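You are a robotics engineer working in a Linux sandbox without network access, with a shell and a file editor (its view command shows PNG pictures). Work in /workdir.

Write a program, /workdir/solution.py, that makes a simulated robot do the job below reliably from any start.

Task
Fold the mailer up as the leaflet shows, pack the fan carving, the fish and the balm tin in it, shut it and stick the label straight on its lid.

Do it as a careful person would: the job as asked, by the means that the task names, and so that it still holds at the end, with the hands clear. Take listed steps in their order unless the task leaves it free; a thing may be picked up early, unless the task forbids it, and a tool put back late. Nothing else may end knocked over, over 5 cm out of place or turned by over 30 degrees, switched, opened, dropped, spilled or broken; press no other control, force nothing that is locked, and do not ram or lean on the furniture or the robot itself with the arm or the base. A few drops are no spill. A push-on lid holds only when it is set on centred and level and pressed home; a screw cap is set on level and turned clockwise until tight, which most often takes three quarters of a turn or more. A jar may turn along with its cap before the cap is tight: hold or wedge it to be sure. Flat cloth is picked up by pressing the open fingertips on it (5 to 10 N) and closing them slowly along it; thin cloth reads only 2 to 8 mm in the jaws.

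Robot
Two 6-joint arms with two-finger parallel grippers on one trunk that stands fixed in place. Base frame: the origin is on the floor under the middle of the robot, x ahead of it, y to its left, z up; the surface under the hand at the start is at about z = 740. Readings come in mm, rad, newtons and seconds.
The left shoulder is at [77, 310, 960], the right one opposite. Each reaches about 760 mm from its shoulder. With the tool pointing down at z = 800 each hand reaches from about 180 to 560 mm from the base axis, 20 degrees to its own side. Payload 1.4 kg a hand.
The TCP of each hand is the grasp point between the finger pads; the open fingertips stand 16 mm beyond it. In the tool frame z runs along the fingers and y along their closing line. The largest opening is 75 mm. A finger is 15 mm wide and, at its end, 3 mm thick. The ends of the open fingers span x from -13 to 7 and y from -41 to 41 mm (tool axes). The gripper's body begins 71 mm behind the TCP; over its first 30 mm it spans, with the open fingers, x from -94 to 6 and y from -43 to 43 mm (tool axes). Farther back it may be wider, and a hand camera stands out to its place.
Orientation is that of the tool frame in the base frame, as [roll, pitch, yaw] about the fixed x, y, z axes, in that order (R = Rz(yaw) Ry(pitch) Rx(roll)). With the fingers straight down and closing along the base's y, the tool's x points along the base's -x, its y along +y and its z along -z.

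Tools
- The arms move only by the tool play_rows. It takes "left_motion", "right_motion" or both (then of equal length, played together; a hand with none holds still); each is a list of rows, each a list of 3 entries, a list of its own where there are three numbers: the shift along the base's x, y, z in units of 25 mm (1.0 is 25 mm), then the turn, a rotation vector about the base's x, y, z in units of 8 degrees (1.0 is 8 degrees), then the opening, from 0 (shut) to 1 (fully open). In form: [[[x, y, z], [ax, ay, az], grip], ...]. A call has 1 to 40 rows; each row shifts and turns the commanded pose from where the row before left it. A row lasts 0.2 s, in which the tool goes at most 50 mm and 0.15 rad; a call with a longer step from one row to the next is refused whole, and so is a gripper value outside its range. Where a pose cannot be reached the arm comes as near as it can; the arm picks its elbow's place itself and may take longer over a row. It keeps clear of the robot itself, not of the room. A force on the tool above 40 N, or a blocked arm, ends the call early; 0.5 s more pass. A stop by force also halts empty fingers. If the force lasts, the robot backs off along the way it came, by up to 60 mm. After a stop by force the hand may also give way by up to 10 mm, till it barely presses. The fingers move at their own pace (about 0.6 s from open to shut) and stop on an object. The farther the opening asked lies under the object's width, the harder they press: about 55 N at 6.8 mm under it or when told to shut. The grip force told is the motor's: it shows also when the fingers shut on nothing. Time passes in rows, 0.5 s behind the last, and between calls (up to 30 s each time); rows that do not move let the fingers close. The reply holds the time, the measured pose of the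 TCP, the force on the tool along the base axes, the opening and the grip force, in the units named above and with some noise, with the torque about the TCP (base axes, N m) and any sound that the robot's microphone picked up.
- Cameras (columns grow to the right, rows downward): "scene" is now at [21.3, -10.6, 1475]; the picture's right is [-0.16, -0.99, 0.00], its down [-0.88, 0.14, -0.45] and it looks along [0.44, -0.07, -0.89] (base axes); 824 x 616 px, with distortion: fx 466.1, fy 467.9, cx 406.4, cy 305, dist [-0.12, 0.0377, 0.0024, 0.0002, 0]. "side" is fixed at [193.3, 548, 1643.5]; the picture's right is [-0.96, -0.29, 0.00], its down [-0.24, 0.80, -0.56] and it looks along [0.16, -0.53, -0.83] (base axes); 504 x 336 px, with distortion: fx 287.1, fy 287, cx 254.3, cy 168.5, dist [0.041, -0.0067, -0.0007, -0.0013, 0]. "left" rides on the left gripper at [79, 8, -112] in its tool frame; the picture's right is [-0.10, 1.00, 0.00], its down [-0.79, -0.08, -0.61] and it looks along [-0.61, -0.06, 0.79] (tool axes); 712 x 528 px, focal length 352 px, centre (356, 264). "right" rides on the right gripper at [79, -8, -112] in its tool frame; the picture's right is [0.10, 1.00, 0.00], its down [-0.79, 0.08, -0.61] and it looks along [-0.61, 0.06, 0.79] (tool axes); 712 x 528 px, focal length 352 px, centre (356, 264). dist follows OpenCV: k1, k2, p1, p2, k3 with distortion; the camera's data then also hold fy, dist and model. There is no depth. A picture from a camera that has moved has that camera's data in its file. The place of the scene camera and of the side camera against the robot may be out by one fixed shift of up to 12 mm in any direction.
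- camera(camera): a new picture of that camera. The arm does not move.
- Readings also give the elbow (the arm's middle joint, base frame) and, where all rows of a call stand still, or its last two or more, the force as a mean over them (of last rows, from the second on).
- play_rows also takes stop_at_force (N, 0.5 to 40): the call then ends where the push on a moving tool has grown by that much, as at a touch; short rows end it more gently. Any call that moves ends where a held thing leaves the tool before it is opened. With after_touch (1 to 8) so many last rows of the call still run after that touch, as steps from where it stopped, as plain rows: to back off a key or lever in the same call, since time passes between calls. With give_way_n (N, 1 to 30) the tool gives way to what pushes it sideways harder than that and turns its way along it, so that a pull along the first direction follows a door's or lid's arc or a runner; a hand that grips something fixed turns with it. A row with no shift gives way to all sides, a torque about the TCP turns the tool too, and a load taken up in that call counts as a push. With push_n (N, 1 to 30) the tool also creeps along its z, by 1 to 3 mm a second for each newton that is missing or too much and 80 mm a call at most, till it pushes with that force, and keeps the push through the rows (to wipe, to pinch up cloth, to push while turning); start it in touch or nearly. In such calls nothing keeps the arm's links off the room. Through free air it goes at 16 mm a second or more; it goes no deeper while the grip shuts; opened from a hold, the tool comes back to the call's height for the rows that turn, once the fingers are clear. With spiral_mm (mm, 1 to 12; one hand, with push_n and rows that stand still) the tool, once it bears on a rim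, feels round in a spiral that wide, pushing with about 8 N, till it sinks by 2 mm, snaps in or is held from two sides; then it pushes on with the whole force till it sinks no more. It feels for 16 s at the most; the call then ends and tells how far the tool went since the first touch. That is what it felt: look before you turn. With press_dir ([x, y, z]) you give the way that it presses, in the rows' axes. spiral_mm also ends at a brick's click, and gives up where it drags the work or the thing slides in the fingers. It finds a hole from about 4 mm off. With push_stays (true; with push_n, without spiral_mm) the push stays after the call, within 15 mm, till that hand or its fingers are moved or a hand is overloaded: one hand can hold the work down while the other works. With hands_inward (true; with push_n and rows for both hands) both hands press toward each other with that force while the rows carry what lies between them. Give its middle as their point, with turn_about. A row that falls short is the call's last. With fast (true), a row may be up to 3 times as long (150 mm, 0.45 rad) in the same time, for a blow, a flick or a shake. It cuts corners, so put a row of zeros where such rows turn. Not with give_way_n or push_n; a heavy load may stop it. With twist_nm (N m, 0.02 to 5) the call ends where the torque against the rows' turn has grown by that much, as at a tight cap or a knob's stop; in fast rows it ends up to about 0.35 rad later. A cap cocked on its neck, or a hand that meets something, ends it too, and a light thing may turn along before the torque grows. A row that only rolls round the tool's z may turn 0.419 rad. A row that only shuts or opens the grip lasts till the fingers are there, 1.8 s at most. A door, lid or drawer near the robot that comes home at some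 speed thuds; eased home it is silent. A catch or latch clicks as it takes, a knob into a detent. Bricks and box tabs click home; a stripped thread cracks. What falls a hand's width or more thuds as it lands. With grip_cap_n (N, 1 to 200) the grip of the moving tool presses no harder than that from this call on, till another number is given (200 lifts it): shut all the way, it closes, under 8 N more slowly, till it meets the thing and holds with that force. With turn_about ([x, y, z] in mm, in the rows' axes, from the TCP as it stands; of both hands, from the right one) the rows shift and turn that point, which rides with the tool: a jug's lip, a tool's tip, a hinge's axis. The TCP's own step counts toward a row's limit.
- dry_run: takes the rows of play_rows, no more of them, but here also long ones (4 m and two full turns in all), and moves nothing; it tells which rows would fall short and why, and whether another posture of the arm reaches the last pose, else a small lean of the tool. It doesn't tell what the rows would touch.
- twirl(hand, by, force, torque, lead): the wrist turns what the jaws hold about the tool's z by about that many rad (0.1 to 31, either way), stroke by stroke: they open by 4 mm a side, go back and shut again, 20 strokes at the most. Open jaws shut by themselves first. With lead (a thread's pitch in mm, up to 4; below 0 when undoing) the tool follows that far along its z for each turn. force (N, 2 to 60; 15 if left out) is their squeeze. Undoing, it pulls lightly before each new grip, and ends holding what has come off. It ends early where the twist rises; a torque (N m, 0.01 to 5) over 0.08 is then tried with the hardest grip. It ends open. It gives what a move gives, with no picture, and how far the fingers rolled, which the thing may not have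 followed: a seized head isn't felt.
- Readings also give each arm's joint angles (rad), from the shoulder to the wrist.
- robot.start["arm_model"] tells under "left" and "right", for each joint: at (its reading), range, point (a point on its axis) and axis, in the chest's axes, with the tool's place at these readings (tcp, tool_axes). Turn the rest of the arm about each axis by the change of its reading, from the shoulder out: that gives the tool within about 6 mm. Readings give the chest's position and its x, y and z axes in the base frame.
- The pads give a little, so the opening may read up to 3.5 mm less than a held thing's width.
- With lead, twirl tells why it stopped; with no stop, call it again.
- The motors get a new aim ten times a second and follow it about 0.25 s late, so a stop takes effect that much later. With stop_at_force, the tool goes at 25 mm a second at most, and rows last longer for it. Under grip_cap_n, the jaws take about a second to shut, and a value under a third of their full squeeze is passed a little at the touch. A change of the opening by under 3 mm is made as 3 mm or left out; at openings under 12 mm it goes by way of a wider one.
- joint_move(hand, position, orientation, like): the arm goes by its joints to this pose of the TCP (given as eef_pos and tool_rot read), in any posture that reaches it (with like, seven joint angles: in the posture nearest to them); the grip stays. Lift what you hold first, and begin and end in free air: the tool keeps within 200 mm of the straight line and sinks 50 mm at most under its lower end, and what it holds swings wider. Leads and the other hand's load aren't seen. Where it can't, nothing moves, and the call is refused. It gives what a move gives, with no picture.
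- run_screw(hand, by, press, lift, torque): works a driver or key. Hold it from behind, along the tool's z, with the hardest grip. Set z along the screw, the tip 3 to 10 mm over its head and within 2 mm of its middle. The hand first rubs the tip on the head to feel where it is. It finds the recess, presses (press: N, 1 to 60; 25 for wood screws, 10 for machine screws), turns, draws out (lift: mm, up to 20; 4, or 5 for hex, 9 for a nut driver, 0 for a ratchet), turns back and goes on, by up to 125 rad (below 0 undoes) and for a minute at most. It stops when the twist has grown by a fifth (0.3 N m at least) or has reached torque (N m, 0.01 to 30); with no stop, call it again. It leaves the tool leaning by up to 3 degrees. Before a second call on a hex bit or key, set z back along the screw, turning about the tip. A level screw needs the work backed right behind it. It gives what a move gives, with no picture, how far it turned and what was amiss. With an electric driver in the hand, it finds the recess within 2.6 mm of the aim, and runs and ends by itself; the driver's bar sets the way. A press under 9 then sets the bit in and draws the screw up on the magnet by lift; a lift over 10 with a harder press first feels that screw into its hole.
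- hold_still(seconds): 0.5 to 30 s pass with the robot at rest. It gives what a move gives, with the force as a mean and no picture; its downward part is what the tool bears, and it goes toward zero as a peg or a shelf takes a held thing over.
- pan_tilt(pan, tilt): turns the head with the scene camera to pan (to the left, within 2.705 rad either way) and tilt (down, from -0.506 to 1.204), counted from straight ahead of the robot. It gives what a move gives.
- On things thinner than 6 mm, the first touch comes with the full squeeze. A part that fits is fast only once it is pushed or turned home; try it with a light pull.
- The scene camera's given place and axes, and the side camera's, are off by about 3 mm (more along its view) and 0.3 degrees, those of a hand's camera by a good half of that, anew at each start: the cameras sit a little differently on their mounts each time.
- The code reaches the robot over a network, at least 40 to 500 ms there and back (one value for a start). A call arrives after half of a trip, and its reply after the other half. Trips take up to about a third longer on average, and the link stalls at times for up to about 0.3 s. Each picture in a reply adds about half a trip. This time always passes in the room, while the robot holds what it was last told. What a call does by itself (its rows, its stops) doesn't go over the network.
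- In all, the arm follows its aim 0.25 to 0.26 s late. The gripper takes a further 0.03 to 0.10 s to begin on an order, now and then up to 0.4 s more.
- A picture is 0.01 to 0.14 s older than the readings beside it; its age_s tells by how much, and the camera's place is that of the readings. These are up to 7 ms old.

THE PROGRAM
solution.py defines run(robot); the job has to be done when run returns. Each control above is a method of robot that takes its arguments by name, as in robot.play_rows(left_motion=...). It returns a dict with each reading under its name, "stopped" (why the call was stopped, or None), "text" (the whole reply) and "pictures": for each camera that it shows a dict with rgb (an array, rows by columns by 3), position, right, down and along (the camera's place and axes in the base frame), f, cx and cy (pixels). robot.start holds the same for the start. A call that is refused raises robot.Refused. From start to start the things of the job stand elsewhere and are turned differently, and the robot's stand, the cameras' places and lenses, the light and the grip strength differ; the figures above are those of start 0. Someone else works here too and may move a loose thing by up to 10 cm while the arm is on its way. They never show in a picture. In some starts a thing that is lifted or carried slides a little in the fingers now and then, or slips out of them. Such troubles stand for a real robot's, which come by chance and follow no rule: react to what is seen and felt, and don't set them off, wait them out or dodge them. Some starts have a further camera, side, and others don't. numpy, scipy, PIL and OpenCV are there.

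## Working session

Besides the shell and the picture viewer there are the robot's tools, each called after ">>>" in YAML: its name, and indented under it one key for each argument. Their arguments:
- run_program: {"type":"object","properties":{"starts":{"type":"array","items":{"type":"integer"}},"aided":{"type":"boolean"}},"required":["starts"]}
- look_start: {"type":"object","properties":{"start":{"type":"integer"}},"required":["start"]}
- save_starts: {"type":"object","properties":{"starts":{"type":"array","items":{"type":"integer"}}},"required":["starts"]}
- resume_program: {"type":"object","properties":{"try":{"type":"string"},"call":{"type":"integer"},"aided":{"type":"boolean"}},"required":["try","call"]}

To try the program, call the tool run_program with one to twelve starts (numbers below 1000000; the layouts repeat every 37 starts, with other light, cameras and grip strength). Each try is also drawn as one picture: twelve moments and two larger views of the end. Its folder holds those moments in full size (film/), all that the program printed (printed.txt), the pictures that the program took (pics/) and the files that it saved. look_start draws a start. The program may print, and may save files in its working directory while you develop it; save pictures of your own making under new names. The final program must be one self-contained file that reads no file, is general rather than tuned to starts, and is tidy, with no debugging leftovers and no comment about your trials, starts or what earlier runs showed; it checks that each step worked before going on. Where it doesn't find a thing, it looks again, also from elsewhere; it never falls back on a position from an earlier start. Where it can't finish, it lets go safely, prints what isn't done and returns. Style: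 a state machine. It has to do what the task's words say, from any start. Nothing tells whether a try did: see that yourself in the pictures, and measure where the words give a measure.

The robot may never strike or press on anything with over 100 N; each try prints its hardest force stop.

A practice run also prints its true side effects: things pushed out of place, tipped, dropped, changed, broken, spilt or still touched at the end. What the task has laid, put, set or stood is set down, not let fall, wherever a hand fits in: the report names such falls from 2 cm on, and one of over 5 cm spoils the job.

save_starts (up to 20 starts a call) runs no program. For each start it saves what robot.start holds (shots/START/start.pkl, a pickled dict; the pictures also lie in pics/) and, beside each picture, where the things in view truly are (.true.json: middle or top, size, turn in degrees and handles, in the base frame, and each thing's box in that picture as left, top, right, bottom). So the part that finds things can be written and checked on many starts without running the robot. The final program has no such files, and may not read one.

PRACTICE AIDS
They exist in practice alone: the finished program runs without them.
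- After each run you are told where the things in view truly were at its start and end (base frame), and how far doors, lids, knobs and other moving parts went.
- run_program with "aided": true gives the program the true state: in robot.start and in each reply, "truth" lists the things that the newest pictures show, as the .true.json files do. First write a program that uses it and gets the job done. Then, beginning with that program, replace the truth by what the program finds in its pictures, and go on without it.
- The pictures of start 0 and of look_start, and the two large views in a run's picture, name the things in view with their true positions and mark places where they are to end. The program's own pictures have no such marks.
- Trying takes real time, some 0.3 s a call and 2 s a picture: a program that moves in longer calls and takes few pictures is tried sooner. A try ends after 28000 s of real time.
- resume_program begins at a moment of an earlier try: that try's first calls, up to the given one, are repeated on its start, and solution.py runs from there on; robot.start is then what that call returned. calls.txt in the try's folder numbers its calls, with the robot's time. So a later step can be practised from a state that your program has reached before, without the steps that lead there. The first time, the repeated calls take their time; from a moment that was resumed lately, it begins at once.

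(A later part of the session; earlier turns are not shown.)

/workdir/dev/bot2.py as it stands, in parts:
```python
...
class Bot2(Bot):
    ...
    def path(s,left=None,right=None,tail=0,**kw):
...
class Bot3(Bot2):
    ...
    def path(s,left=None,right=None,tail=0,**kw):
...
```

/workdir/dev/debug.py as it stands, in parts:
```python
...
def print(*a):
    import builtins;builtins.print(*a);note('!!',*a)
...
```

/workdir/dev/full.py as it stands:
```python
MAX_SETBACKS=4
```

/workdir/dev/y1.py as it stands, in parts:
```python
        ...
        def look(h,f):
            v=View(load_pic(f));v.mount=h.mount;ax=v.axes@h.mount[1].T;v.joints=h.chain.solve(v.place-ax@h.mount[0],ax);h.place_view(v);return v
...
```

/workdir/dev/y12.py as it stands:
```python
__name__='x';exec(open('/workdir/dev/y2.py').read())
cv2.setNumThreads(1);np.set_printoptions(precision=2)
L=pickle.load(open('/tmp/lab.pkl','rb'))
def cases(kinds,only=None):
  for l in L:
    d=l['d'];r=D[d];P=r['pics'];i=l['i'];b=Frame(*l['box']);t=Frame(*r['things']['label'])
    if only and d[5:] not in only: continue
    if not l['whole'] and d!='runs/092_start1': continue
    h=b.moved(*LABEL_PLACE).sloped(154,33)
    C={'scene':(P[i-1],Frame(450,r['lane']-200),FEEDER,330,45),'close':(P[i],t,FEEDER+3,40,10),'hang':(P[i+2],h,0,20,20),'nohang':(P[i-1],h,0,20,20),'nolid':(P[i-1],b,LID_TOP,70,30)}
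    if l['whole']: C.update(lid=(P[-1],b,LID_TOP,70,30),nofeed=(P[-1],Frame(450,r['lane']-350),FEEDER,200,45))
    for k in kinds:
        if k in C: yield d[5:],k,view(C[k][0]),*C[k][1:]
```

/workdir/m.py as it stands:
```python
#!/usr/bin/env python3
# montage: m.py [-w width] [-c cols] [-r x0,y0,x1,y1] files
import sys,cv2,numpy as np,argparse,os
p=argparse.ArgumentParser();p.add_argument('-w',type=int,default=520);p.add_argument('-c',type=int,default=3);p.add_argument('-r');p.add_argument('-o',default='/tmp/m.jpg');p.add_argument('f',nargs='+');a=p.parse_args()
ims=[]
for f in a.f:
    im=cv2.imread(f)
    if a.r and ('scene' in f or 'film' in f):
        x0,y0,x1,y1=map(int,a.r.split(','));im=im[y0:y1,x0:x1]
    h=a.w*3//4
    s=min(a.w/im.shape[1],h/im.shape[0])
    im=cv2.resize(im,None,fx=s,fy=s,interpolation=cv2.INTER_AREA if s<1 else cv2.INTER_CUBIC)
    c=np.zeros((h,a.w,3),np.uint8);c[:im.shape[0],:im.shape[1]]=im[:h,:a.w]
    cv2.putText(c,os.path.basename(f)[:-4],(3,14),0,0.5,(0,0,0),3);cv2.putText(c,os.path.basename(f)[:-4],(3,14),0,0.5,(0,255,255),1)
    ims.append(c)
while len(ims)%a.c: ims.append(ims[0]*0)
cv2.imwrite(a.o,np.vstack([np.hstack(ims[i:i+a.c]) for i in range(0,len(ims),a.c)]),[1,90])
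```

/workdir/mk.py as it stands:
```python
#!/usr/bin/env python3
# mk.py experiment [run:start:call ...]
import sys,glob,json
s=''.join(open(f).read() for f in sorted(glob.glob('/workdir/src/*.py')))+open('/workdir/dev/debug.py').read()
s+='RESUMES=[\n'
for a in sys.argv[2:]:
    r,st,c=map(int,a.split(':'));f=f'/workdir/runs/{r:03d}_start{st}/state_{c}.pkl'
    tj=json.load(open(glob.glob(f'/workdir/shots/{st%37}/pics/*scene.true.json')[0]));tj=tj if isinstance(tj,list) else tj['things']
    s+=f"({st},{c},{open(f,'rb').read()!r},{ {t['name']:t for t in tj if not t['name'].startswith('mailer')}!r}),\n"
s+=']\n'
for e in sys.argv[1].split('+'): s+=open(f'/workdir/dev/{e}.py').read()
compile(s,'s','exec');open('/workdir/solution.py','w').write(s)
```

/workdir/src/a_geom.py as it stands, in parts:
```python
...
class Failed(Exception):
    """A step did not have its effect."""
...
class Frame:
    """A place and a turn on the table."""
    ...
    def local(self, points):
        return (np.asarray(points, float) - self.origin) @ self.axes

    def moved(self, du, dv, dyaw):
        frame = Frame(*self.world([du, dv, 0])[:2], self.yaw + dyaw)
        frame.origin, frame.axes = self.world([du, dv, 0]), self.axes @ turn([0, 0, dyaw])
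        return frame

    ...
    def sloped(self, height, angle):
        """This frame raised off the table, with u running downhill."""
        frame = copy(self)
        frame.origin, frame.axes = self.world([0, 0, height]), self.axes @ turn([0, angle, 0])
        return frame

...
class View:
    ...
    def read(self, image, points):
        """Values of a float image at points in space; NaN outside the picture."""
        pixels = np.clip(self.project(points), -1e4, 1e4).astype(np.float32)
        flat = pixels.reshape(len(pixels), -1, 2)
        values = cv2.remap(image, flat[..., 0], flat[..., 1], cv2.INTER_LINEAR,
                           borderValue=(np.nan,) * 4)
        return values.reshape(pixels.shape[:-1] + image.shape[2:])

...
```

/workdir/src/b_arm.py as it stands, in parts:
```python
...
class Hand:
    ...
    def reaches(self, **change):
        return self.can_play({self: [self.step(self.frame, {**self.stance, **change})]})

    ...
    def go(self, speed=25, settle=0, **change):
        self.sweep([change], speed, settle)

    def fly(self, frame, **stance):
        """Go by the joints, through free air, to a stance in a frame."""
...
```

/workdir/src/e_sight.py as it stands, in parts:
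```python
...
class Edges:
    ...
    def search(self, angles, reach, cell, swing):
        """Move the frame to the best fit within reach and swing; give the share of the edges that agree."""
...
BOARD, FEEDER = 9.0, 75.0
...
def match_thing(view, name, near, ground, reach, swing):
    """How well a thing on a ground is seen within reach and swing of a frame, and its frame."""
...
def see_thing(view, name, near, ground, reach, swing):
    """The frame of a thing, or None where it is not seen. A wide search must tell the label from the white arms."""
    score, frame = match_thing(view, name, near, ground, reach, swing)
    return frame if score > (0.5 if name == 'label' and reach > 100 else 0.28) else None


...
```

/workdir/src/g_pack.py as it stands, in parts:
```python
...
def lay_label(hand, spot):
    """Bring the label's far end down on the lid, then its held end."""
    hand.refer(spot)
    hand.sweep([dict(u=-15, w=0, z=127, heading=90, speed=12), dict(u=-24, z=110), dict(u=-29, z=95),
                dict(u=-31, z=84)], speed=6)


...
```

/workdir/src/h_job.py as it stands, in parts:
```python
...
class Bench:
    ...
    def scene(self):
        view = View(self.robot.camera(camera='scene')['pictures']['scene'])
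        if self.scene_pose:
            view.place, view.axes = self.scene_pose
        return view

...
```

```bash
cd /workdir && sed -n 74,107p src/f_moves.py; awk '$1+0>=140 && $1+0<=172 || $1+0>=432 && $1+0<=462' runs/092_start32/out.txt | sed -E 's/ \| \[[^]]*\]//; s/ t[0-9]+ / /' | cut -c1-135
```

```text
def on_arc(key, hinge, angle, radius, height=CARD / 2, force=0.0, lead=0.0, **rest):
    """The stance on a flap that is folded up by an angle, pushing toward its hinge and leading round it."""
    away, up = np.sign(hinge) * np.array([key == 'u', key == 'w', 0]), np.array([0, 0, 1])
    push = -(force * cos(angle) + lead * sin(angle)) * away + (lead * cos(angle) - force * sin(angle)) * up
    return {key: hinge + np.sign(hinge) * radius * cos(angle), 'z': height + radius * sin(angle), 'push': push, **rest}


def feel_edge(hand, edge):
    """Slide a fingertip along the table till it stops at a flap's edge; give that edge and the table's height."""
    for margin in 8, 12, 16:
        hand.go(w=edge + margin, z=20, push=NO_PUSH)
        table = touch_down(hand)
        hand.go(w=edge, z=hand.stance['z'] - 0.8, push=(0, -14, 0), speed=1)
        if hand.where()[1] > edge - 10:
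            break
    while hand.where()[2] < table + 0.8 and hand.stance['z'] < table + 4:
        hand.go(z=hand.stance['z'] + 0.9, settle=1)
    return np.clip(hand.where()[1], edge - 5, edge + 4), table


def lift_by_edge(hand, hinge, edge, angle, force=16, dip=0):
    """Raise a flat flap by the friction of a fingertip against its edge, and let it spring back.

    Up to the angle dip the hand turns with the flap, so that its other finger keeps the hinge down.
    """
    edge, table = feel_edge(hand, edge)
    hand.sweep([dict(w=edge, push=(0, -force, 0))]
               + [on_arc('w', hinge, a, edge - hinge, table + 1.5, force + min(a / 4, 2), speed=1 if a < 8 else 3 + a / 6,
                         roll=hand.stance['roll'] - min(a, np.interp(a, (25, 60), (dip, 0))))
                  for a in np.r_[5, 8, np.linspace(13, angle, 9)]])
    hand.go(speed=8, **on_arc('w', hinge, angle - 6, edge - hinge + 12, table))
    return table


142 start_side r at [-46.3 249.3  46.3] miss [-2.3 -0.7  1.3] F [-0.1  0.   2. ] p1 gap 72.9 -86.0 0 Rt=1
144 feel_edge r at [-46.6 260.6  21. ] miss [-2.6 -0.4  1. ] F [-0.7  1.9  2.4] p1 gap 72.9 -86.0 0 Rt=1
146 touch_down r at [-45.1 261.3   7.4] miss [-1.1  0.3  0.4] F [-0.4  0.4  1.7] p2 gap 72.9 -86.0 0 Rt=1
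148 touch_down r at [-45.6 260.3  -0.1] miss [-1.6 -0.7  1.4] F [ 0.5 -0.1  7.9] p1 gap 72.9 -86.0 0 Rt=1
150 touch_down r at [-45.8 260.6  -0.2] miss [-1.8 -0.4  2.5] F [ 1.8  0.  10.9] p1 gap 72.9 -86.0 0 Rt=1
152 feel_edge r at [-46.  257.3  -0.9] miss [-2.   4.3  2.7] F [-0.6 -9.9 12.4] p1 gap 73.7 -86.0 0 
154 feel_edge r at [-46.  252.5  -0.1] miss [-2.  -0.5  2.5] F [ 4.1 -5.8  6. ] p1 gap 73.4 -86.0 0 
156 feel_edge r at [-46.3 249.4   0. ] miss [-2.3 -3.6  1.8] F [-1.6 -7.   0.6] p1 gap 73.4 -86.0 0 
158 feel_edge r at [-46.3 249.3   0.3] miss [-2.3 -3.7  1.1] F [-2.1 -8.6 -0.6] p1 gap 73.7 -86.0 0 
160 feel_edge r at [-46.4 249.3   0.3] miss [-2.4 -3.7  0.2] F [-1.4 -7.8 -0.5] p1 gap 73.7 -86.0 0 
162 feel_edge r at [-46.  249.3   1.3] miss [-2.  -3.7  0.3] F [-1.  -7.9 -1.8] p1 gap 73.7 -86.0 0 
166 lift_by_edge r at [-42.7 180.8  71. ] miss [ 1.3 -0.6 -4.3] F [-3.4 -1.2  0.6] p2 gap 72.9 -86.0 0 Ri=-1 Ro=1 Rt=-1
168 lift_by_edge r at [-43.7 191.5  84.7] miss [0.3 0.1 0.3] F [-0.5 -0.2 -3.1] p2 gap 72.9 -86.0 0 Ri=-1 Ro=1 Rt=-1
170 start_side r at [-21.8 327.2 119.9] miss [-1.8 -2.8 -0.1] F [-3.5  1.3 -0.7] p2 gap 72.9 -86.0 0 Ri=-1 Ro=1 Rt=-1
171 LOC 343 -69 4 moved [-0.   0.3] err [-0.4  0.5  0. ] [39, 39] 
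172 FIT right inner=4/-1;
433 start_side* r at [-33.3 248.3  69.3] miss [-3.3 -1.7 -0.7] F [-0.6 -0.6  2.5] p0 gap 72.9 -87.0 0 Ri=2 Rt=-2
436 start_side r at [-46.8 248.3  44. ] miss [-2.8 -1.7 -1. ] F [0.4 0.  2.6] p-0 gap 72.9 -87.0 0 Ri=2 Rt=-2
438 feel_edge r at [-46.5 258.2  19.2] miss [-2.5 -2.8 -0.8] F [0.3 0.7 1.8] p0 gap 72.9 -87.0 0 Ri=2 Rt=-2
440 touch_down r at [-45.1 259.    6.1] miss [-1.1 -2.  -0.9] F [0.8 1.4 1.5] p0 gap 72.9 -87.0 0 Ri=2 Rt=-2
442 touch_down r at [-45.9 259.4  -0.2] miss [-1.9 -1.6 -0.1] F [1.7 0.6 6.1] p0 gap 72.9 -87.0 0 Ri=2 Rt=-2
444 touch_down r at [-46.  259.1  -0.4] miss [-2.  -1.9  1. ] F [ 1.8  0.9 10.3] p0 gap 72.9 -87.0 0 Ri=2 Rt=-2
446 feel_edge r at [-46.  254.3  -0.6] miss [-2.   1.3  1.6] F [ 0.  -9.3 11.1] p-0 gap 73.4 -87.0 0 Ri=2 Rt=-2
448 feel_edge r at [-46.5 251.3   0.1] miss [-2.5 -1.7  1.4] F [ 1.7 -7.9  4.4] p-0 gap 73.4 -87.0 0 Ri=2 Rt=-2
450 feel_edge r at [-46.3 250.2   0.4] miss [-2.3 -2.8  0.8] F [-2.6 -7.4  0. ] p-0 gap 73.4 -87.0 0 Ri=3 Rt=-2
452 feel_edge r at [-46.5 250.3   0.5] miss [-2.5 -2.7 -0. ] F [ 1.6 -5.9  0.1] p-0 gap 73.4 -87.0 0 Ri=3 Rt=-2
456 lift_by_edge r at [-45.2 183.   72.2] miss [-1.2  1.5 -3.9] F [-4.5 -3.7  1.3] p0 gap 72.9 -87.0 0 Ri=66 Ro=8 Rt=12
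458 lift_by_edge r at [-44.5 192.9  85.4] miss [-0.5  1.2  0.1] F [-0.1  0.2 -3. ] p0 gap 72.9 -87.0 0 Ri=57 Ro=13 Rt=9
460 start_side r at [-21.9 327.5 119.4] miss [-1.9 -2.5 -0.6] F [-4.5  0.4 -0.3] p0 gap 72.9 -87.0 0 Ri=31 Rt=-1
461 LOC 345 -72 4 moved [ 0.7 -1.3] err [-0.1  0.1  0.1] [43] 
462 FIT right inner=30/31;
```

```bash
cd /workdir && for d in runs/08[4-7]_* runs/092_*; do r=$(grep -c "start_side\* r" $d/out.txt); l=$(grep -c "start_side\* l" $d/out.txt); [ $r -gt 1 -o $l -gt 1 ] && echo -n "${d#runs/} r$r l$l; "; done; echo; grep -n "inner\|TAB" src/a_geom.py src/c_flat.py src/d_box.py | head; grep -n "^PANELS" -B22 -A6 src/*.py | cut -c1-170 | tail -32; ./m.py -w 700 -c 2 -r 380,170,700,410 runs/092_start32/c171_scene.png runs/092_start32/c172_right.png
```

```text
084_start29 r2 l2; 084_start40 r1 l2; 085_start0 r2 l1; 085_start11 r4 l4; 085_start14 r4 l1; 085_start22 r2 l1; 085_start4 r2 l2; 086_start11 r2 l2; 086_start53 r2 l2; 086_start57 r1 l3; 086_start60 r2 l3; 086_start70 r2 l1; 087_start11 r2 l2; 087_start14 r2 l1; 087_start25 r1 l2; 087_start28 r3 l3; 087_start32 r3 l1; 087_start53 r2 l3; 092_start122 r2 l1; 092_start125 r2 l1; 092_start127 r2 l3; 092_start128 r2 l1; 092_start32 r9 l2; 
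src/a_geom.py:18:TABLE = 740.0
src/a_geom.py:59:        self.origin = np.array([x, y, TABLE])
src/d_box.py:23:                ('inner', hand + 'top', [(-59, 178.2), (-56.5, 250), (56.5, 250), (59, 178.2)])):
src/d_box.py-6-    """Each panel's parent, the way from its hinge to its free edge, the hinge's distance, its outline."""
src/d_box.py-7-    def both(half):
src/d_box.py-8-        return half + [(u, -v) for u, v in half[::-1]]
src/d_box.py-9-
src/d_box.py-10-    panels = {
src/d_box.py-11-        'floor': (None, (1, 0), 0, both([(-61.5, 98.2), (61.5, 98.2)])),
src/d_box.py-12-        'front': ('floor', (-1, 0), 61.5, both([(-61.5, 95), (-134.5, 95)])),
src/d_box.py-13-        'back': ('floor', (1, 0), 61.5, both([(61.5, 95), (134.6, 95)])),
src/d_box.py-14-        'lid': ('back', (1, 0), 134.6, both([(134.6, 87.3), (254.4, 87.3)])),
src/d_box.py-15-        'tuck': ('lid', (1, 0), 254.4, both([(254.4, 83), (302, 83), (316, 77), (322, 63)]))}
src/d_box.py-16-    ear = [(64.5, 95), (64.5, 152.5), (116, 152.5), (129.5, 129.5), (132, 95)]
src/d_box.py-17-    wing = [(137, 87.3), (140.3, 103), (149, 118), (165, 135), (187.5, 150.8), (225, 150.8), (247.3, 87.3)]
src/d_box.py-18-    for hand, side in ('left ', 1), ('right ', -1):
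src/d_box.py-19-        for name, parent, outline in (
src/d_box.py-20-                ('front ear', 'front', [(-u, v) for u, v in ear]), ('back ear', 'back', ear), ('wing', 'lid', wing),
src/d_box.py-21-                ('outer', 'floor', [(-63, 98.2), (-63, 171.3), (63, 171.3), (63, 98.2)]),
src/d_box.py-22-                ('top', hand + 'outer', [(-59, 171.3), (-59, 178.2), (59, 178.2), (59, 171.3)]),
src/d_box.py-23-                ('inner', hand + 'top', [(-59, 178.2), (-56.5, 250), (56.5, 250), (59, 178.2)])):
src/d_box.py-24-            panels[hand + name] = parent, (0, side), outline[0][1], [(u, v * side) for u, v in outline]
src/d_box.py-25-    return panels
src/d_box.py-26-
src/d_box.py-27-
src/d_box.py:28:PANELS = make_panels()
src/d_box.py-29-
src/d_box.py-30-
src/d_box.py-31-def fold(frame, angles):
src/d_box.py-32-    """Each panel's axes and origin when the mailer lies at a frame, folded by these angles."""
src/d_box.py-33-    poses = {None: (frame.axes, frame.origin + [0, 0, CARD / 2])}
src/d_box.py-34-    for name, (parent, (du, dv), distance, _) in PANELS.items():
```

View /tmp/m.jpg

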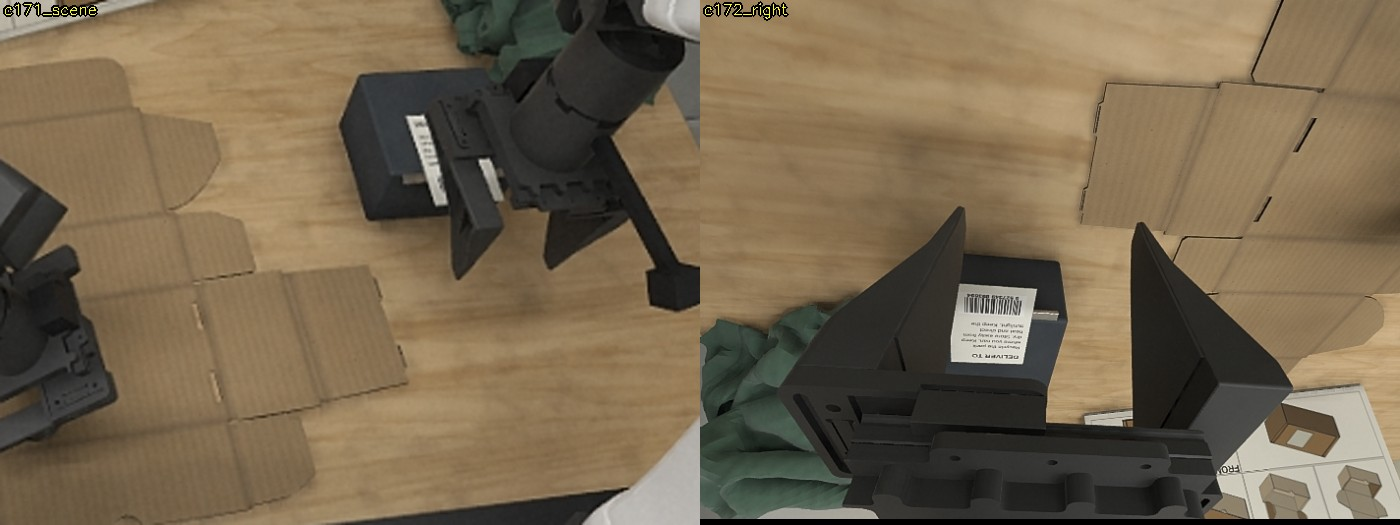

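```bash
cd /workdir && python3 - <<'E'
import glob,re,collections,numpy as np
S=collections.defaultdict(list);N=[]
for f in sorted(glob.glob('runs/07[5-9]_*/out.txt')+glob.glob('runs/08[0-7]_*/out.txt')+glob.glob('runs/092_*/out.txt')):
    t=open(f).read();seen=set()
    for m in re.finditer(r'start_side\* (\w).*?FIT \w+ inner=\S+/(\S+?)[; ?]',t,re.S):
        b=m[0];e=re.findall(r'feel_edge \w \S+ at \[(.*?)\]',b)
        if not e: continue
        u,w,z=map(float,e[-1].split());ok=float(m[2])>=20
        near=[int(x) for x in re.findall(r'NEAR \d+ right (?:label|label feeder|feeder)\S* (-?\d+)',b)]
        if near and m[1] not in seen: N.append((min(near),f[5:-8],round(u)))
        S[m[1],int(round((u+44)/8))*8-44,bool(near),m[1] in seen].append(ok);seen.add(m[1])
for k in sorted(S): print(k,len(S[k]),'%.2f'%np.mean(S[k]))
print(sorted(N)[:14])
E
```

```text
('l', -52, False, False) 1 0.00
('l', -52, False, True) 4 0.25
('l', -44, False, False) 62 0.71
('l', -44, False, True) 27 0.59
('l', -36, False, False) 12 0.92
('l', -36, False, True) 2 1.00
('l', -28, False, False) 3 1.00
('l', -28, False, True) 1 1.00
('l', -20, False, False) 2 1.00
('l', -4, False, False) 3 1.00
('r', -44, False, False) 59 0.75
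('r', -44, False, True) 32 0.47
('r', -44, True, False) 6 0.67
('r', -44, True, True) 4 0.50
('r', -36, False, False) 2 1.00
('r', -36, True, False) 3 0.00
('r', -36, True, True) 2 1.00
('r', -28, False, False) 6 0.83
('r', -28, False, True) 1 1.00
('r', -28, True, True) 1 1.00
('r', -20, False, False) 5 0.00
('r', -20, False, True) 8 0.75
('r', -12, True, False) 2 0.00
('r', -12, True, True) 1 0.00
[(-2, '085_start11', -44), (0, '084_start5', -43), (0, '085_start5', -45), (4, '082_start19', -43), (4, '083_start19', -43), (5, '086_start11', -36), (5, '087_start11', -36), (6, '084_start19', -46), (6, '092_start122', -36), (11, '086_start14', -12), (11, '087_start14', -11)]
```

```bash
cd /workdir && for r in 085_start5 084_start19 092_start122 092_start32 087_start14; do echo "== $r"; grep -m1 "SEE label" runs/$r/out.txt | cut -c1-60; awk '/start_side\* r/{f=1} f&&/FIT/{exit} {if(f||0)print prev; prev=$0}' runs/$r/out.txt | grep -A1 "NEAR" | grep -v "^--" | sed -E 's/ miss.*gap/ gap/; s/ t[0-9]+ / /' | cut -c1-80 | head -16; done
```

```text
== 085_start5
738 SEE label 0.79 at 416 -332 2 err [-0.6 -1.7  0.5] 
  NEAR 94 right label 11 step 1/2 finger
94 feel_edge r at [-46.8 259.4  21.2] gap 72.5 | [320.0, -18.0, 741.0] -88.0 0 
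  NEAR 96 right label 3 step 2/3 finger
96 touch_down r at [-44.9 259.7   7.1] gap 72.5 | [320.0, -18.0, 741.0] -88.0 0 
  NEAR 98 right label 0 step 2/3 finger
98 touch_down r at [-45.7 259.5  -0.3] gap 72.5 | [320.0, -18.0, 741.0] -88.0 0 
  NEAR 100 right label 0 step 0/1 finger
100 touch_down r at [-45.8 259.7  -0.5] gap 72.5 | [320.0, -18.0, 741.0] -88.0 0
  NEAR 102 right label 1 step 0/8 finger
102 feel_edge r at [-45.4 255.3  -0.6] gap 73.4 | [320.0, -18.0, 741.0] -88.0 0 
  NEAR 104 right label 7 step 0/2 finger
104 feel_edge r at [-45.4 251.1   0.1] gap 73.1 | [320.0, -18.0, 741.0] -88.0 0 
  NEAR 106 right label 7 step 0/2 finger
106 feel_edge r at [-45.5 251.    0.1] gap 73.1 | [320.0, -18.0, 741.0] -88.0 0 
  NEAR 108 right label 7 step 0/2 finger
108 feel_edge r at [-45.3 250.9   0.4] gap 73.1 | [320.0, -18.0, 741.0] -88.0 0 
== 084_start19
952 SEE label 0.85 at 408 -267 13 err [ 2.2 -0.5  0. ] 
  NEAR 270 right label 8 step 2/3 finger
270 touch_down r at [-45.5 261.3   6.8] gap 73.4 | [299.0, 37.0, 741.0] -86.0 0 
  NEAR 272 right label 6 step 2/3 finger
272 touch_down r at [-46.  261.   -0.4] gap 73.4 | [299.0, 37.0, 741.0] -86.0 0 
  NEAR 274 right label 6 step 0/1 finger
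274 touch_down r at [-46.1 261.3  -0.7] gap 73.4 | [299.0, 37.0, 741.0] -86.0 0 
  NEAR 276 right label 7 step 0/8 finger
276 feel_edge r at [-45.9 251.8  -0.6] gap 74.0 | [299.0, 37.0, 741.0] -86.0 0 
== 092_start122
81 SEE label 0.89 at 421 -324 -2 err [ 1.3 -0.9 -0.5]  h 75.
  NEAR 98 right label 12 step 2/3 finger
98 touch_down r at [-35.3 255.9   6.8] gap 73.1 | [323.0, -18.0, 741.0] -86.0 0 
  NEAR 100 right label 7 step 2/3 finger
100 touch_down r at [-36.5 256.4  -1.3] gap 72.8 | [323.0, -18.0, 741.0] -86.0 0
  NEAR 102 right label 6 step 0/1 finger
102 touch_down r at [-36.6 256.5  -1.3] gap 72.8 | [323.0, -18.0, 741.0] -86.0 0
  NEAR 104 right label 6 step 0/1 finger
104 touch_down r at [-36.8 256.6  -2. ] gap 72.8 | [323.0, -18.0, 741.0] -86.0 0
  NEAR 106 right label 6 step 0/9 finger
106 feel_edge r at [-36.  253.   -1.8] gap 73.6 | [323.0, -18.0, 741.0] -86.0 0 
  NEAR 108 right label 7 step 0/2 finger
108 feel_edge r at [-35.5 251.8  -0.7] gap 73.6 | [323.0, -18.0, 741.0] -86.0 0 
  NEAR 110 right label 7 step 0/33 finger
112 lift_by_edge r at [-43.4 181.6  71.2] gap 73.1 | [323.0, -18.0, 741.0] -86.0
== 092_start32
87 SEE label 0.88 at 475 -384 0 err [ 1.  -0.2  0. ]  h 75.0
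== 087_start14
85 SEE label 0.85 at 429 -355 4 err [ 0.4 -1.8  0.5]  h 75.0
  NEAR 107 right feeder 11 step 2/3 finger
107 touch_down r at [-12.3 261.7  -0.7] gap 73.3 | [281.0, -20.0, 741.0] -86.0 0
  NEAR 109 right feeder 11 step 0/1 finger
109 touch_down r at [-12.6 261.8  -1.1] gap 73.3 | [281.0, -20.0, 741.0] -86.0 0
  NEAR 111 right feeder 11 step 0/8 finger
111 feel_edge r at [-12.1 255.5  -1.2] gap 73.9 | [281.0, -20.0, 741.0] -86.0 0 
  NEAR 113 right feeder 11 step 0/2 finger
113 feel_edge r at [-11.1 248.1  -0.2] gap 73.7 | [281.0, -20.0, 741.0] -86.0 0 
  NEAR 115 right feeder 12 step 0/33 finger
117 lift_by_edge r at [-13.6 182.9  68.4] gap 73.3 | [281.0, -20.0, 741.0] -86.0
```

```bash
cd /workdir && export OMP_NUM_THREADS=1; cat > /tmp/c.py <<'E'
exec(open('/workdir/dev/y12.py').read())
import re
R={}
for d,k,v,near,g,reach,sw in cases(['hang']):
    if not os.path.exists(f'runs/{d}/out.txt'): continue
    t=open(f'runs/{d}/out.txt').read();fin=re.search(r'THING label \[(.*?)\] yaw (\S+)',t)
    if not fin: continue
    P=4 if d[:3]=='092' else 0
    spot=Frame(near.x,near.y,near.yaw).moved(P-4,0,0)
    for z in(144,148,152):
        h=spot.sloped(z,38);s,f=match_thing(v,'label',h,0,24,20);R.setdefault(z,[]).append([*h.local(f.origin)[:2],float(fin[1].split()[0])-P,s])
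for z,A in R.items():
    A=np.array(A);c=np.polyfit(A[:,0],A[:,2],1);print(z,A.mean(0),A.std(0),A.min(0),A.max(0),c,(A[:,2]-np.polyval(c,A[:,0])).std())
E
python3 /tmp/c.py
```

```text
144 [16.33  1.48 -2.94  0.65] [7.45 2.74 3.7  0.04] [ -0.5   -6.   -12.     0.52] [28.    6.5   6.6   0.71] [ 0.38 -9.22] 2.3351537723433817
148 [10.54  1.54 -2.94  0.66] [7.57 2.68 3.7  0.04] [ -5.5   -6.   -12.     0.54] [26.5   6.    6.6   0.72] [ 0.39 -7.09] 2.1810554638204964
152 [ 4.83  1.5  -2.94  0.66] [7.44 2.73 3.7  0.04] [-10.5   -6.5  -12.     0.54] [21.5   6.    6.6   0.72] [ 0.41 -4.92] 2.0846742615209446
```

```bash
cd /workdir && export OMP_NUM_THREADS=1; ./ed.py <<'E'
@@@ src/e_sight.py
TINTS = {'fan carving': ((0.19, -0.09, -1.05), (0.16, 0.13, 0.8)), 'fish'
=====
TINTS = {'fan carving': ((0.2, -0.06, -1.1), (0.16, 0.16, 0.85)), 'fish'
@@@ src/e_sight.py
def see_label_closely(view, near):
    """The label's frame in a hand's picture, raised by as much as its size there shows the hand to hang too low."""
    rise = max(np.arange(-9, 17, 1.5), key=lambda rise: match_thing(view, 'label', near, FEEDER + rise, 40, 10)[0])
    label = see_thing(view, 'label', near, FEEDER + rise, 40, 10)
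    return label and label.sloped(rise, 0)
=====
def see_closely(view, name, near, ground, reach):
    """A thing's frame in a hand's picture, raised by as much as its size there shows the hand to hang too low."""
    near = see_thing(view, name, near, ground, reach, 20) or near
    rise = max(np.arange(-9, 17, 1.5), key=lambda rise: match_thing(view, name, near, ground + rise, 40, 10)[0])
    thing = see_thing(view, name, near, ground + rise, 40, 10)
    return thing and thing.sloped(rise, 0)
@@@ src/g_pack.py
hand.stance['pitch'] / 2.5
=====
hand.stance['pitch'] / 2
@@@ src/g_pack.py
'fan carving': (54, 2, 68,
=====
'fan carving': (54, 1, 68,
@@@ src/h_job.py
            seen = see_thing(hand.look(), name, spot, BOARD, 120, 20)
            if seen and seen.near(spot, 25, 15):
=====
            seen = see_closely(hand.look(), name, spot, BOARD, 120)
            if seen and seen.near(spot, 25, 15):
@@@ src/h_job.py
see_label_closely(right.look(), label)
=====
see_closely(right.look(), 'label', label, FEEDER, 40)
@@@ src/h_job.py
        right.fly(spot, u=-15, w=0, z=165, heading=90, roll=-60)
        hanging = spot.sloped(154, 33)
        label = (see_thing(self.scene(), 'label', hanging, 0, 20, 20)
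                 or see_thing(right.look(), 'label', hanging, 0, 20, 20))
        if label is None:
            right.has_label = False
            raise Failed('the label is not in the fingers')
        lay_label(right, spot.moved(0, 0, hanging.yaw - label.yaw).moved(0, -hanging.local(label.origin)[1], 0))
=====
        for shown in spot, spot.moved(-15, 45, 0):
            right.fly(shown, u=-15, w=0, z=165, heading=90, roll=-60)
            hanging = shown.sloped(155, 38)
            label = see_thing(self.scene(), 'label', hanging, 0, 24, 20)
            if label:
                break
        else:
            right.has_label = False
            raise Failed('the label is not in the fingers')
        du, dv, _ = hanging.local(label.origin)
        lay_label(right, spot.moved(0, 0, hanging.yaw - label.yaw).moved(-0.4 * du, -dv, 0))
@@@ src/h_job.py
np.clip((112 - self.box.local(self.label.origin)[0]) / 2.5, 0, 14)
=====
np.clip((122 - self.box.local(self.label.origin)[0]) / 3.2, 0, 14)
@@@ src/f_moves.py
    hand.go(u=next((u for u in range(-44, 0, 8) if hand.reaches(u=u - 4, z=-12)), 0), z=45)
=====
    hand.go(u=next((u for u in np.arange(-34 - 0.7 * pitch, 0, 8) if hand.reaches(u=u - 4, z=-12)), 0), z=45)
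E
grep -n "see_label_closely\|see_thing\|match_thing" mk.py dev/harness*.py dev/fake.py 2>/dev/null | cut -c1-200; ls dev | tr '\n' ' ' | cut -c1-600
cat > /tmp/c.py <<'E'
exec(open('/workdir/dev/y12.py').read())
def old(view, near):
    rise = max(np.arange(-9, 17, 1.5), key=lambda rise: match_thing(view, 'label', near, FEEDER + rise, 40, 10)[0])
    label = see_thing(view, 'label', near, FEEDER + rise, 40, 10)
    return label and label.sloped(rise, 0)
A=[]
for i,(d,k,v,near,g,reach,sw) in enumerate(cases(['close'])):
    if i%2!=int(sys.argv[1]): continue
    a,b=old(v,near),see_closely(v,'label',near,FEEDER,40);A.append([*a.local(b.origin),b.yaw-a.yaw,*near.local(b.origin)])
A=np.array(A);print(A.mean(0),A.std(0),A.min(0),A.max(0),sep='\n')
E
python3 /tmp/c.py 0 > /tmp/c0.txt & python3 /tmp/c.py 1; wait; cat /tmp/c0.txt
```

```text
dev/fake.py:31:Bench.fit=lambda *a,**k:0;Bench.check_side=lambda s,h,p=0:True;see_label_closely=lambda v,n:n.sloped(3,0)
dev/fake.py:33:see_thing=lambda v,n,near,g,reach,s:near if reach<300 else None
bot1.py bot2.py cam.py data.py debug.py e1.py e2.py e3.py fake.py flat.py full.py kin.py lib0.py off.py p1.py reach.py replay.py tipforce.py v1.py v2.py v3.py v4.py v5.py v6.py v7.py v8.py v9.py w1.py w2.py w3.py x1.py x2.py x3.py x4.py x5.py x6.py x7.py x8.py y1.py y10.py y11.py y12.py y2.py y3.py y4.py y5.py y6.py y7.py y8.py y9.py 
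[-0.01 -0.01  0.    0.08 -2.6  -0.15  3.66]
[0.52 0.26 0.38 0.25 2.22 3.02 2.43]
[-2.07 -0.79 -1.5  -0.5  -6.59 -5.03 -3.  ]
[2.   1.   1.5  1.   2.05 5.87 7.5 ]
[ 0.01 -0.04  0.    0.08 -2.53 -0.02  3.19]
[0.03 0.07 0.   0.25 2.55 2.05 2.77]
[-0.02 -0.26  0.   -0.5  -9.   -5.5  -1.5 ]
[ 0.1   0.04  0.    0.5   2.06  4.   10.5 ]
```

```bash
cd /workdir && sed -i 's/see_label_closely=lambda v,n:n.sloped(3,0)/see_closely=lambda v,name,n,g,r:n.sloped(3,0)/' dev/fake.py; grep -n "see_" dev/debug.py dev/full.py | cut -c1-220; OMP_NUM_THREADS=1 python3 dev/fake.py | tail -5; ./mk.py full
```

```text
dev/debug.py:160:    if sys._getframe(1).f_code.co_name=='see_thing': note(SPY.n,'SEE',name,'%.2f'%s,'at %.0f %.0f %.0f'%(f.x,f.y,f.yaw),'err',np.r_[t.local(f.origin)[:2],(f.yaw-t.yaw+180)%360-180],'?'*(name not in SPY.n
300 -170 880.6 {('grip_back_ear', 'l'): 4, ('leave_back_ear', 'l'): 7, ('start_tuck', 'r'): 4, ('fold_tuck', 'r'): 3, ('leave_tuck', 'r'): 6, ('fold_wing', 'r'): 20, ('leave_wing', 'r'): 13}
Not done: sticking the label on straight
345 30 880.0 {('hold_lid', 'l'): 15, ('fold_wing', 'r'): 4, ('crease_wings', 'l'): 7, ('fold_wing', 'l'): 19, ('leave_wing', 'l'): 9}
Not done: sticking the label on straight
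320 -70 883.0 {('hold_lid', 'l'): 7, ('fold_wing', 'r'): 16, ('fold_wing', 'l'): 8, ('leave_wing', 'r'): 6}
```

>>> run_program:
  starts: [1,32,125,5,11,19,130,131,132,133,134,135]
  aided: true

```text
start 1: the program ran to its end; ended at 1169 s after 1096 calls; force stops 0; side effects: none; picture: runs/093_start1/film.png
truly, at the start (base frame, mm): mailer middle [426.0, -71.0, 741.0], turned -103.0 degrees; fan carving middle [613.0, 255.0, 757.0], turned -94.0 degrees; mailer inside top [429.0, -72.0, 743.0], turned -103.0 degrees; fish middle [533.0, 262.0, 757.0], turned -94.0 degrees; balm tin middle [453.0, 266.0, 757.0], turned -94.0 degrees; label middle [514.0, -388.0, 815.0], turned -91.0 degrees; mailer right front ear middle [304.0, -170.0, 741.0], turned to -0.0 degrees (shut 90.0, open 0.0); mailer front wall middle [330.0, -50.0, 741.0], turned to 0.0 degrees (shut 90.0, open 0.0); mailer right outer wall middle [396.0, -203.0, 741.0], turned to 0.0 degrees (shut 90.0, open 0.0); mailer right wall top middle [387.0, -242.0, 741.0], turned to 0.0 degrees (shut 90.0, open 0.0); yellow duster middle [358.0, 416.0, 758.0], its own corners [[268.0, 454.0, 741.0], [249.0, 409.0, 741.0], [448.0, 415.0, 741.0], [398.0, 485.0, 743.0]], 31% lying open; mailer right inner wall middle [379.0, -280.0, 741.0], turned to 0.0 degrees (shut 90.0, open 0.0); mailer left front ear middle [358.0, 69.0, 741.0], turned to -0.0 degrees (shut 90.0, open 0.0); mailer right back ear middle [493.0, -212.0, 741.0], turned to 0.0 degrees (shut 90.0, open 0.0); mailer back wall middle [521.0, -93.0, 741.0], turned to -0.0 degrees (shut 90.0, open 0.0); mailer left outer wall middle [455.0, 60.0, 741.0], turned to 0.0 degrees (shut 90.0, open 0.0)
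truly, at the end (base frame, mm): mailer middle [332.0, -6.0, 741.0], turned -92.0 degrees; fan carving middle [341.0, -47.0, 751.0], turned -23.0 degrees; mailer inside top [336.0, -6.0, 743.0], turned -92.0 degrees; fish middle [340.0, 3.0, 751.0], turned -1.0 degrees; balm tin middle [335.0, 44.0, 751.0], turned -98.0 degrees; label middle [334.0, -24.0, 815.0], turned -92.0 degrees; yellow duster middle [358.0, 416.0, 758.0], its own corners [[268.0, 454.0, 741.0], [249.0, 409.0, 741.0], [448.0, 415.0, 741.0], [398.0, 485.0, 743.0]], 31% lying open; label feeder middle [552.0, -388.0, 777.0], turned -91.0 degrees; blue duster middle [584.0, 424.0, 755.0], its own corners [[560.0, 417.0, 746.0], [515.0, 392.0, 741.0], [694.0, 395.0, 741.0], [690.0, 520.0, 741.0]], 35% lying open; order board middle [533.0, 261.0, 744.0], turned -94.0 degrees; mailer right wall top middle [329.0, -101.0, 815.0], turned to 87.7 degrees (shut 90.0, open 0.0); mailer left wall top middle [335.0, 89.0, 815.0], turned to 83.5 degrees (shut 90.0, open 0.0); mailer right outer wall middle [329.0, -105.0, 778.0], turned to 89.6 degrees (shut 90.0, open 0.0); mailer left front ear middle [301.0, 90.0, 777.0], turned to 89.6 degrees (shut 90.0, open 0.0); mailer left outer wall middle [335.0, 92.0, 778.0], turned to 89.7 degrees (shut 90.0, open 0.0); mailer right front ear middle [295.0, -100.0, 777.0], turned to 89.6 degrees (shut 90.0, open 0.0)
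truly, parts that move: mailer right front ear turns from 90 (shut) to 0 (open) degrees: -0 at the start, -0 to 172 on the way, 89.6 at the end; mailer front wall turns from 90 (shut) to 0 (open) degrees: 0 at the start, 0 to 89.7 on the way, 89.4 at the end; mailer right outer wall turns from 90 (shut) to 0 (open) degrees: 0 at the start, 0 to 90.4 on the way, 89.6 at the end; mailer right wall top turns from 90 (shut) to 0 (open) degrees: 0 at the start, -0.4 to 89.8 on the way, 87.7 at the end; mailer right inner wall turns from 90 (shut) to 0 (open) degrees: 0 at the start, 0 to 140.8 on the way, 91.7 at the end; mailer left front ear turns from 90 (shut) to 0 (open) degrees: -0 at the start, -0 to 171.6 on the way, 89.6 at the end; mailer right back ear turns from 90 (shut) to 0 (open) degrees: 0 at the start, 0 to 172 on the way, 89.6 at the end; mailer back wall turns from 90 (shut) to 0 (open) degrees: -0 at the start, -0 to 92.2 on the way, 90.7 at the end
Setback in pack: stopped in row 4 (left hand): the held thing left the tool; the commanded pose is now the measured one
Setback in crease_tuck: the tuck hinge does not stay folded
The mailer is packed, shut and labelled.

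start 32: the program ran to its end; ended at 1093 s after 956 calls; force stops 0; side effects: none; picture: runs/093_start32/film.png
truly, at the start (base frame, mm): mailer middle [345.0, -69.0, 741.0], turned -76.0 degrees; fan carving middle [537.0, 268.0, 757.0], turned -89.0 degrees; mailer inside top [349.0, -68.0, 743.0], turned -76.0 degrees; fish middle [457.0, 268.0, 757.0], turned -89.0 degrees; balm tin middle [377.0, 267.0, 757.0], turned -89.0 degrees; label middle [463.0, -379.0, 815.0], turned -90.0 degrees; mailer front wall middle [251.0, -94.0, 741.0], turned to 0.0 degrees (shut 90.0, open 0.0); mailer right outer wall middle [379.0, -200.0, 741.0], turned to 0.0 degrees (shut 90.0, open 0.0); mailer right front ear middle [282.0, -212.0, 741.0], turned to -0.0 degrees (shut 90.0, open 0.0); mailer back wall middle [440.0, -45.0, 741.0], turned to -0.0 degrees (shut 90.0, open 0.0); mailer left outer wall middle [312.0, 61.0, 741.0], turned to 0.0 degrees (shut 90.0, open 0.0); yellow duster middle [308.0, 416.0, 758.0], its own corners [[218.0, 454.0, 741.0], [199.0, 409.0, 741.0], [398.0, 415.0, 741.0], [348.0, 485.0, 743.0]], 31% lying open; mailer left front ear middle [221.0, 25.0, 741.0], turned to -0.0 degrees (shut 90.0, open 0.0); mailer right wall top middle [389.0, -239.0, 741.0], turned to 0.0 degrees (shut 90.0, open 0.0); mailer right back ear middle [469.0, -164.0, 741.0], turned to 0.0 degrees (shut 90.0, open 0.0); mailer left back ear middle [408.0, 73.0, 741.0], turned to 0.0 degrees (shut 90.0, open 0.0)
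truly, at the end (base frame, mm): mailer middle [353.0, -4.0, 741.0], turned -93.0 degrees; fan carving middle [361.0, -42.0, 751.0], turned -19.0 degrees; mailer inside top [357.0, -4.0, 743.0], turned -93.0 degrees; fish middle [359.0, 7.0, 751.0], turned -3.0 degrees; balm tin middle [357.0, 48.0, 751.0], turned -91.0 degrees; label middle [350.0, -26.0, 814.0], turned -92.0 degrees; yellow duster middle [308.0, 416.0, 758.0], its own corners [[218.0, 454.0, 741.0], [199.0, 409.0, 741.0], [398.0, 415.0, 741.0], [348.0, 485.0, 743.0]], 31% lying open; label feeder middle [501.0, -379.0, 777.0], turned -90.0 degrees; blue duster middle [533.0, 424.0, 755.0], its own corners [[510.0, 417.0, 746.0], [465.0, 392.0, 741.0], [644.0, 396.0, 741.0], [640.0, 520.0, 741.0]], 35% lying open; order board middle [457.0, 267.0, 744.0], turned -89.0 degrees; mailer right wall top middle [349.0, -99.0, 815.0], turned to 89.1 degrees (shut 90.0, open 0.0); mailer right outer wall middle [349.0, -102.0, 778.0], turned to 89.6 degrees (shut 90.0, open 0.0); mailer right front ear middle [315.0, -98.0, 777.0], turned to 89.6 degrees (shut 90.0, open 0.0); mailer left wall top middle [357.0, 91.0, 815.0], turned to 83.6 degrees (shut 90.0, open 0.0); mailer right inner wall middle [349.0, -95.0, 779.0], turned to 90.3 degrees (shut 90.0, open 0.0); mailer right back ear middle [382.0, -101.0, 776.0], turned to 89.6 degrees (shut 90.0, open 0.0)
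truly, parts that move: mailer front wall turns from 90 (shut) to 0 (open) degrees: 0 at the start, 0 to 91.1 on the way, 89.4 at the end; mailer right outer wall turns from 90 (shut) to 0 (open) degrees: 0 at the start, -0.1 to 90.4 on the way, 89.6 at the end; mailer right front ear turns from 90 (shut) to 0 (open) degrees: -0 at the start, -0 to 172 on the way, 89.6 at the end; mailer back wall turns from 90 (shut) to 0 (open) degrees: -0 at the start, -0 to 92.2 on the way, 90.7 at the end; mailer left outer wall turns from 90 (shut) to 0 (open) degrees: 0 at the start, 0 to 90.4 on the way, 89.7 at the end; mailer left front ear turns from 90 (shut) to 0 (open) degrees: -0 at the start, -0 to 172 on the way, 89.6 at the end; mailer right wall top turns from 90 (shut) to 0 (open) degrees: 0 at the start, -0.4 to 90.8 on the way, 89.1 at the end; mailer right back ear turns from 90 (shut) to 0 (open) degrees: 0 at the start, 0 to 172 on the way, 89.6 at the end
The mailer is packed, shut and labelled.

start 125: the program ran to its end; ended at 876 s after 796 calls; force stops 0; side effects: none; picture: runs/093_start125/film.png
truly, at the start (base frame, mm): mailer middle [281.0, -20.0, 741.0], turned -86.0 degrees; fan carving middle [524.0, 304.0, 757.0], turned -94.0 degrees; mailer inside top [285.0, -19.0, 743.0], turned -86.0 degrees; fish middle [445.0, 310.0, 757.0], turned -94.0 degrees; balm tin middle [365.0, 315.0, 757.0], turned -94.0 degrees; label middle [411.0, -349.0, 815.0], turned -86.0 degrees; order board middle [445.0, 310.0, 744.0], turned -94.0 degrees; mailer front wall middle [184.0, -27.0, 741.0], turned to 0.0 degrees (shut 90.0, open 0.0); mailer right outer wall middle [292.0, -154.0, 741.0], turned to 0.0 degrees (shut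 90.0, open 0.0); mailer back wall middle [379.0, -12.0, 741.0], turned to -0.0 degrees (shut 90.0, open 0.0); mailer right front ear middle [194.0, -150.0, 741.0], turned to -0.0 degrees (shut 90.0, open 0.0); mailer left inner wall middle [264.0, 194.0, 741.0], turned to 0.0 degrees (shut 90.0, open 0.0); mailer left back ear middle [368.0, 110.0, 741.0], turned to 0.0 degrees (shut 90.0, open 0.0); mailer right back ear middle [387.0, -134.0, 741.0], turned to 0.0 degrees (shut 90.0, open 0.0); mailer right wall top middle [295.0, -194.0, 741.0], turned to 0.0 degrees (shut 90.0, open 0.0); mailer left wall top middle [267.0, 155.0, 741.0], turned to 0.0 degrees (shut 90.0, open 0.0)
truly, at the end (base frame, mm): mailer middle [339.0, 2.0, 741.0], turned -91.0 degrees; fan carving middle [347.0, -30.0, 751.0], turned -19.0 degrees; mailer inside top [343.0, 2.0, 743.0], turned -91.0 degrees; fish middle [411.0, 300.0, 757.0], turned -95.0 degrees; balm tin middle [372.0, 303.0, 757.0], turned -89.0 degrees; label middle [411.0, -349.0, 815.0], turned -86.0 degrees; order board middle [444.0, 309.0, 744.0], turned -94.0 degrees; mailer left lid wing middle [405.0, 116.0, 875.0], turned to 0.1 degrees (shut 90.0, open 0.0); blue duster middle [483.0, 474.0, 755.0], its own corners [[460.0, 467.0, 746.0], [415.0, 442.0, 741.0], [594.0, 446.0, 741.0], [590.0, 570.0, 741.0]], 35% lying open; mailer left back ear middle [375.0, 97.0, 777.0], turned to 89.6 degrees (shut 90.0, open 0.0); mailer left wall top middle [341.0, 98.0, 815.0], turned to 86.7 degrees (shut 90.0, open 0.0); mailer left outer wall middle [341.0, 101.0, 778.0], turned to 89.6 degrees (shut 90.0, open 0.0); mailer left inner wall middle [341.0, 94.0, 779.0], turned to 92.8 degrees (shut 90.0, open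 0.0); mailer left front ear middle [307.0, 98.0, 777.0], turned to 89.6 degrees (shut 90.0, open 0.0); yellow duster middle [258.0, 466.0, 758.0], its own corners [[168.0, 504.0, 741.0], [149.0, 459.0, 741.0], [348.0, 465.0, 741.0], [298.0, 535.0, 743.0]], 31% lying open; label feeder middle [449.0, -347.0, 777.0], turned -86.0 degrees
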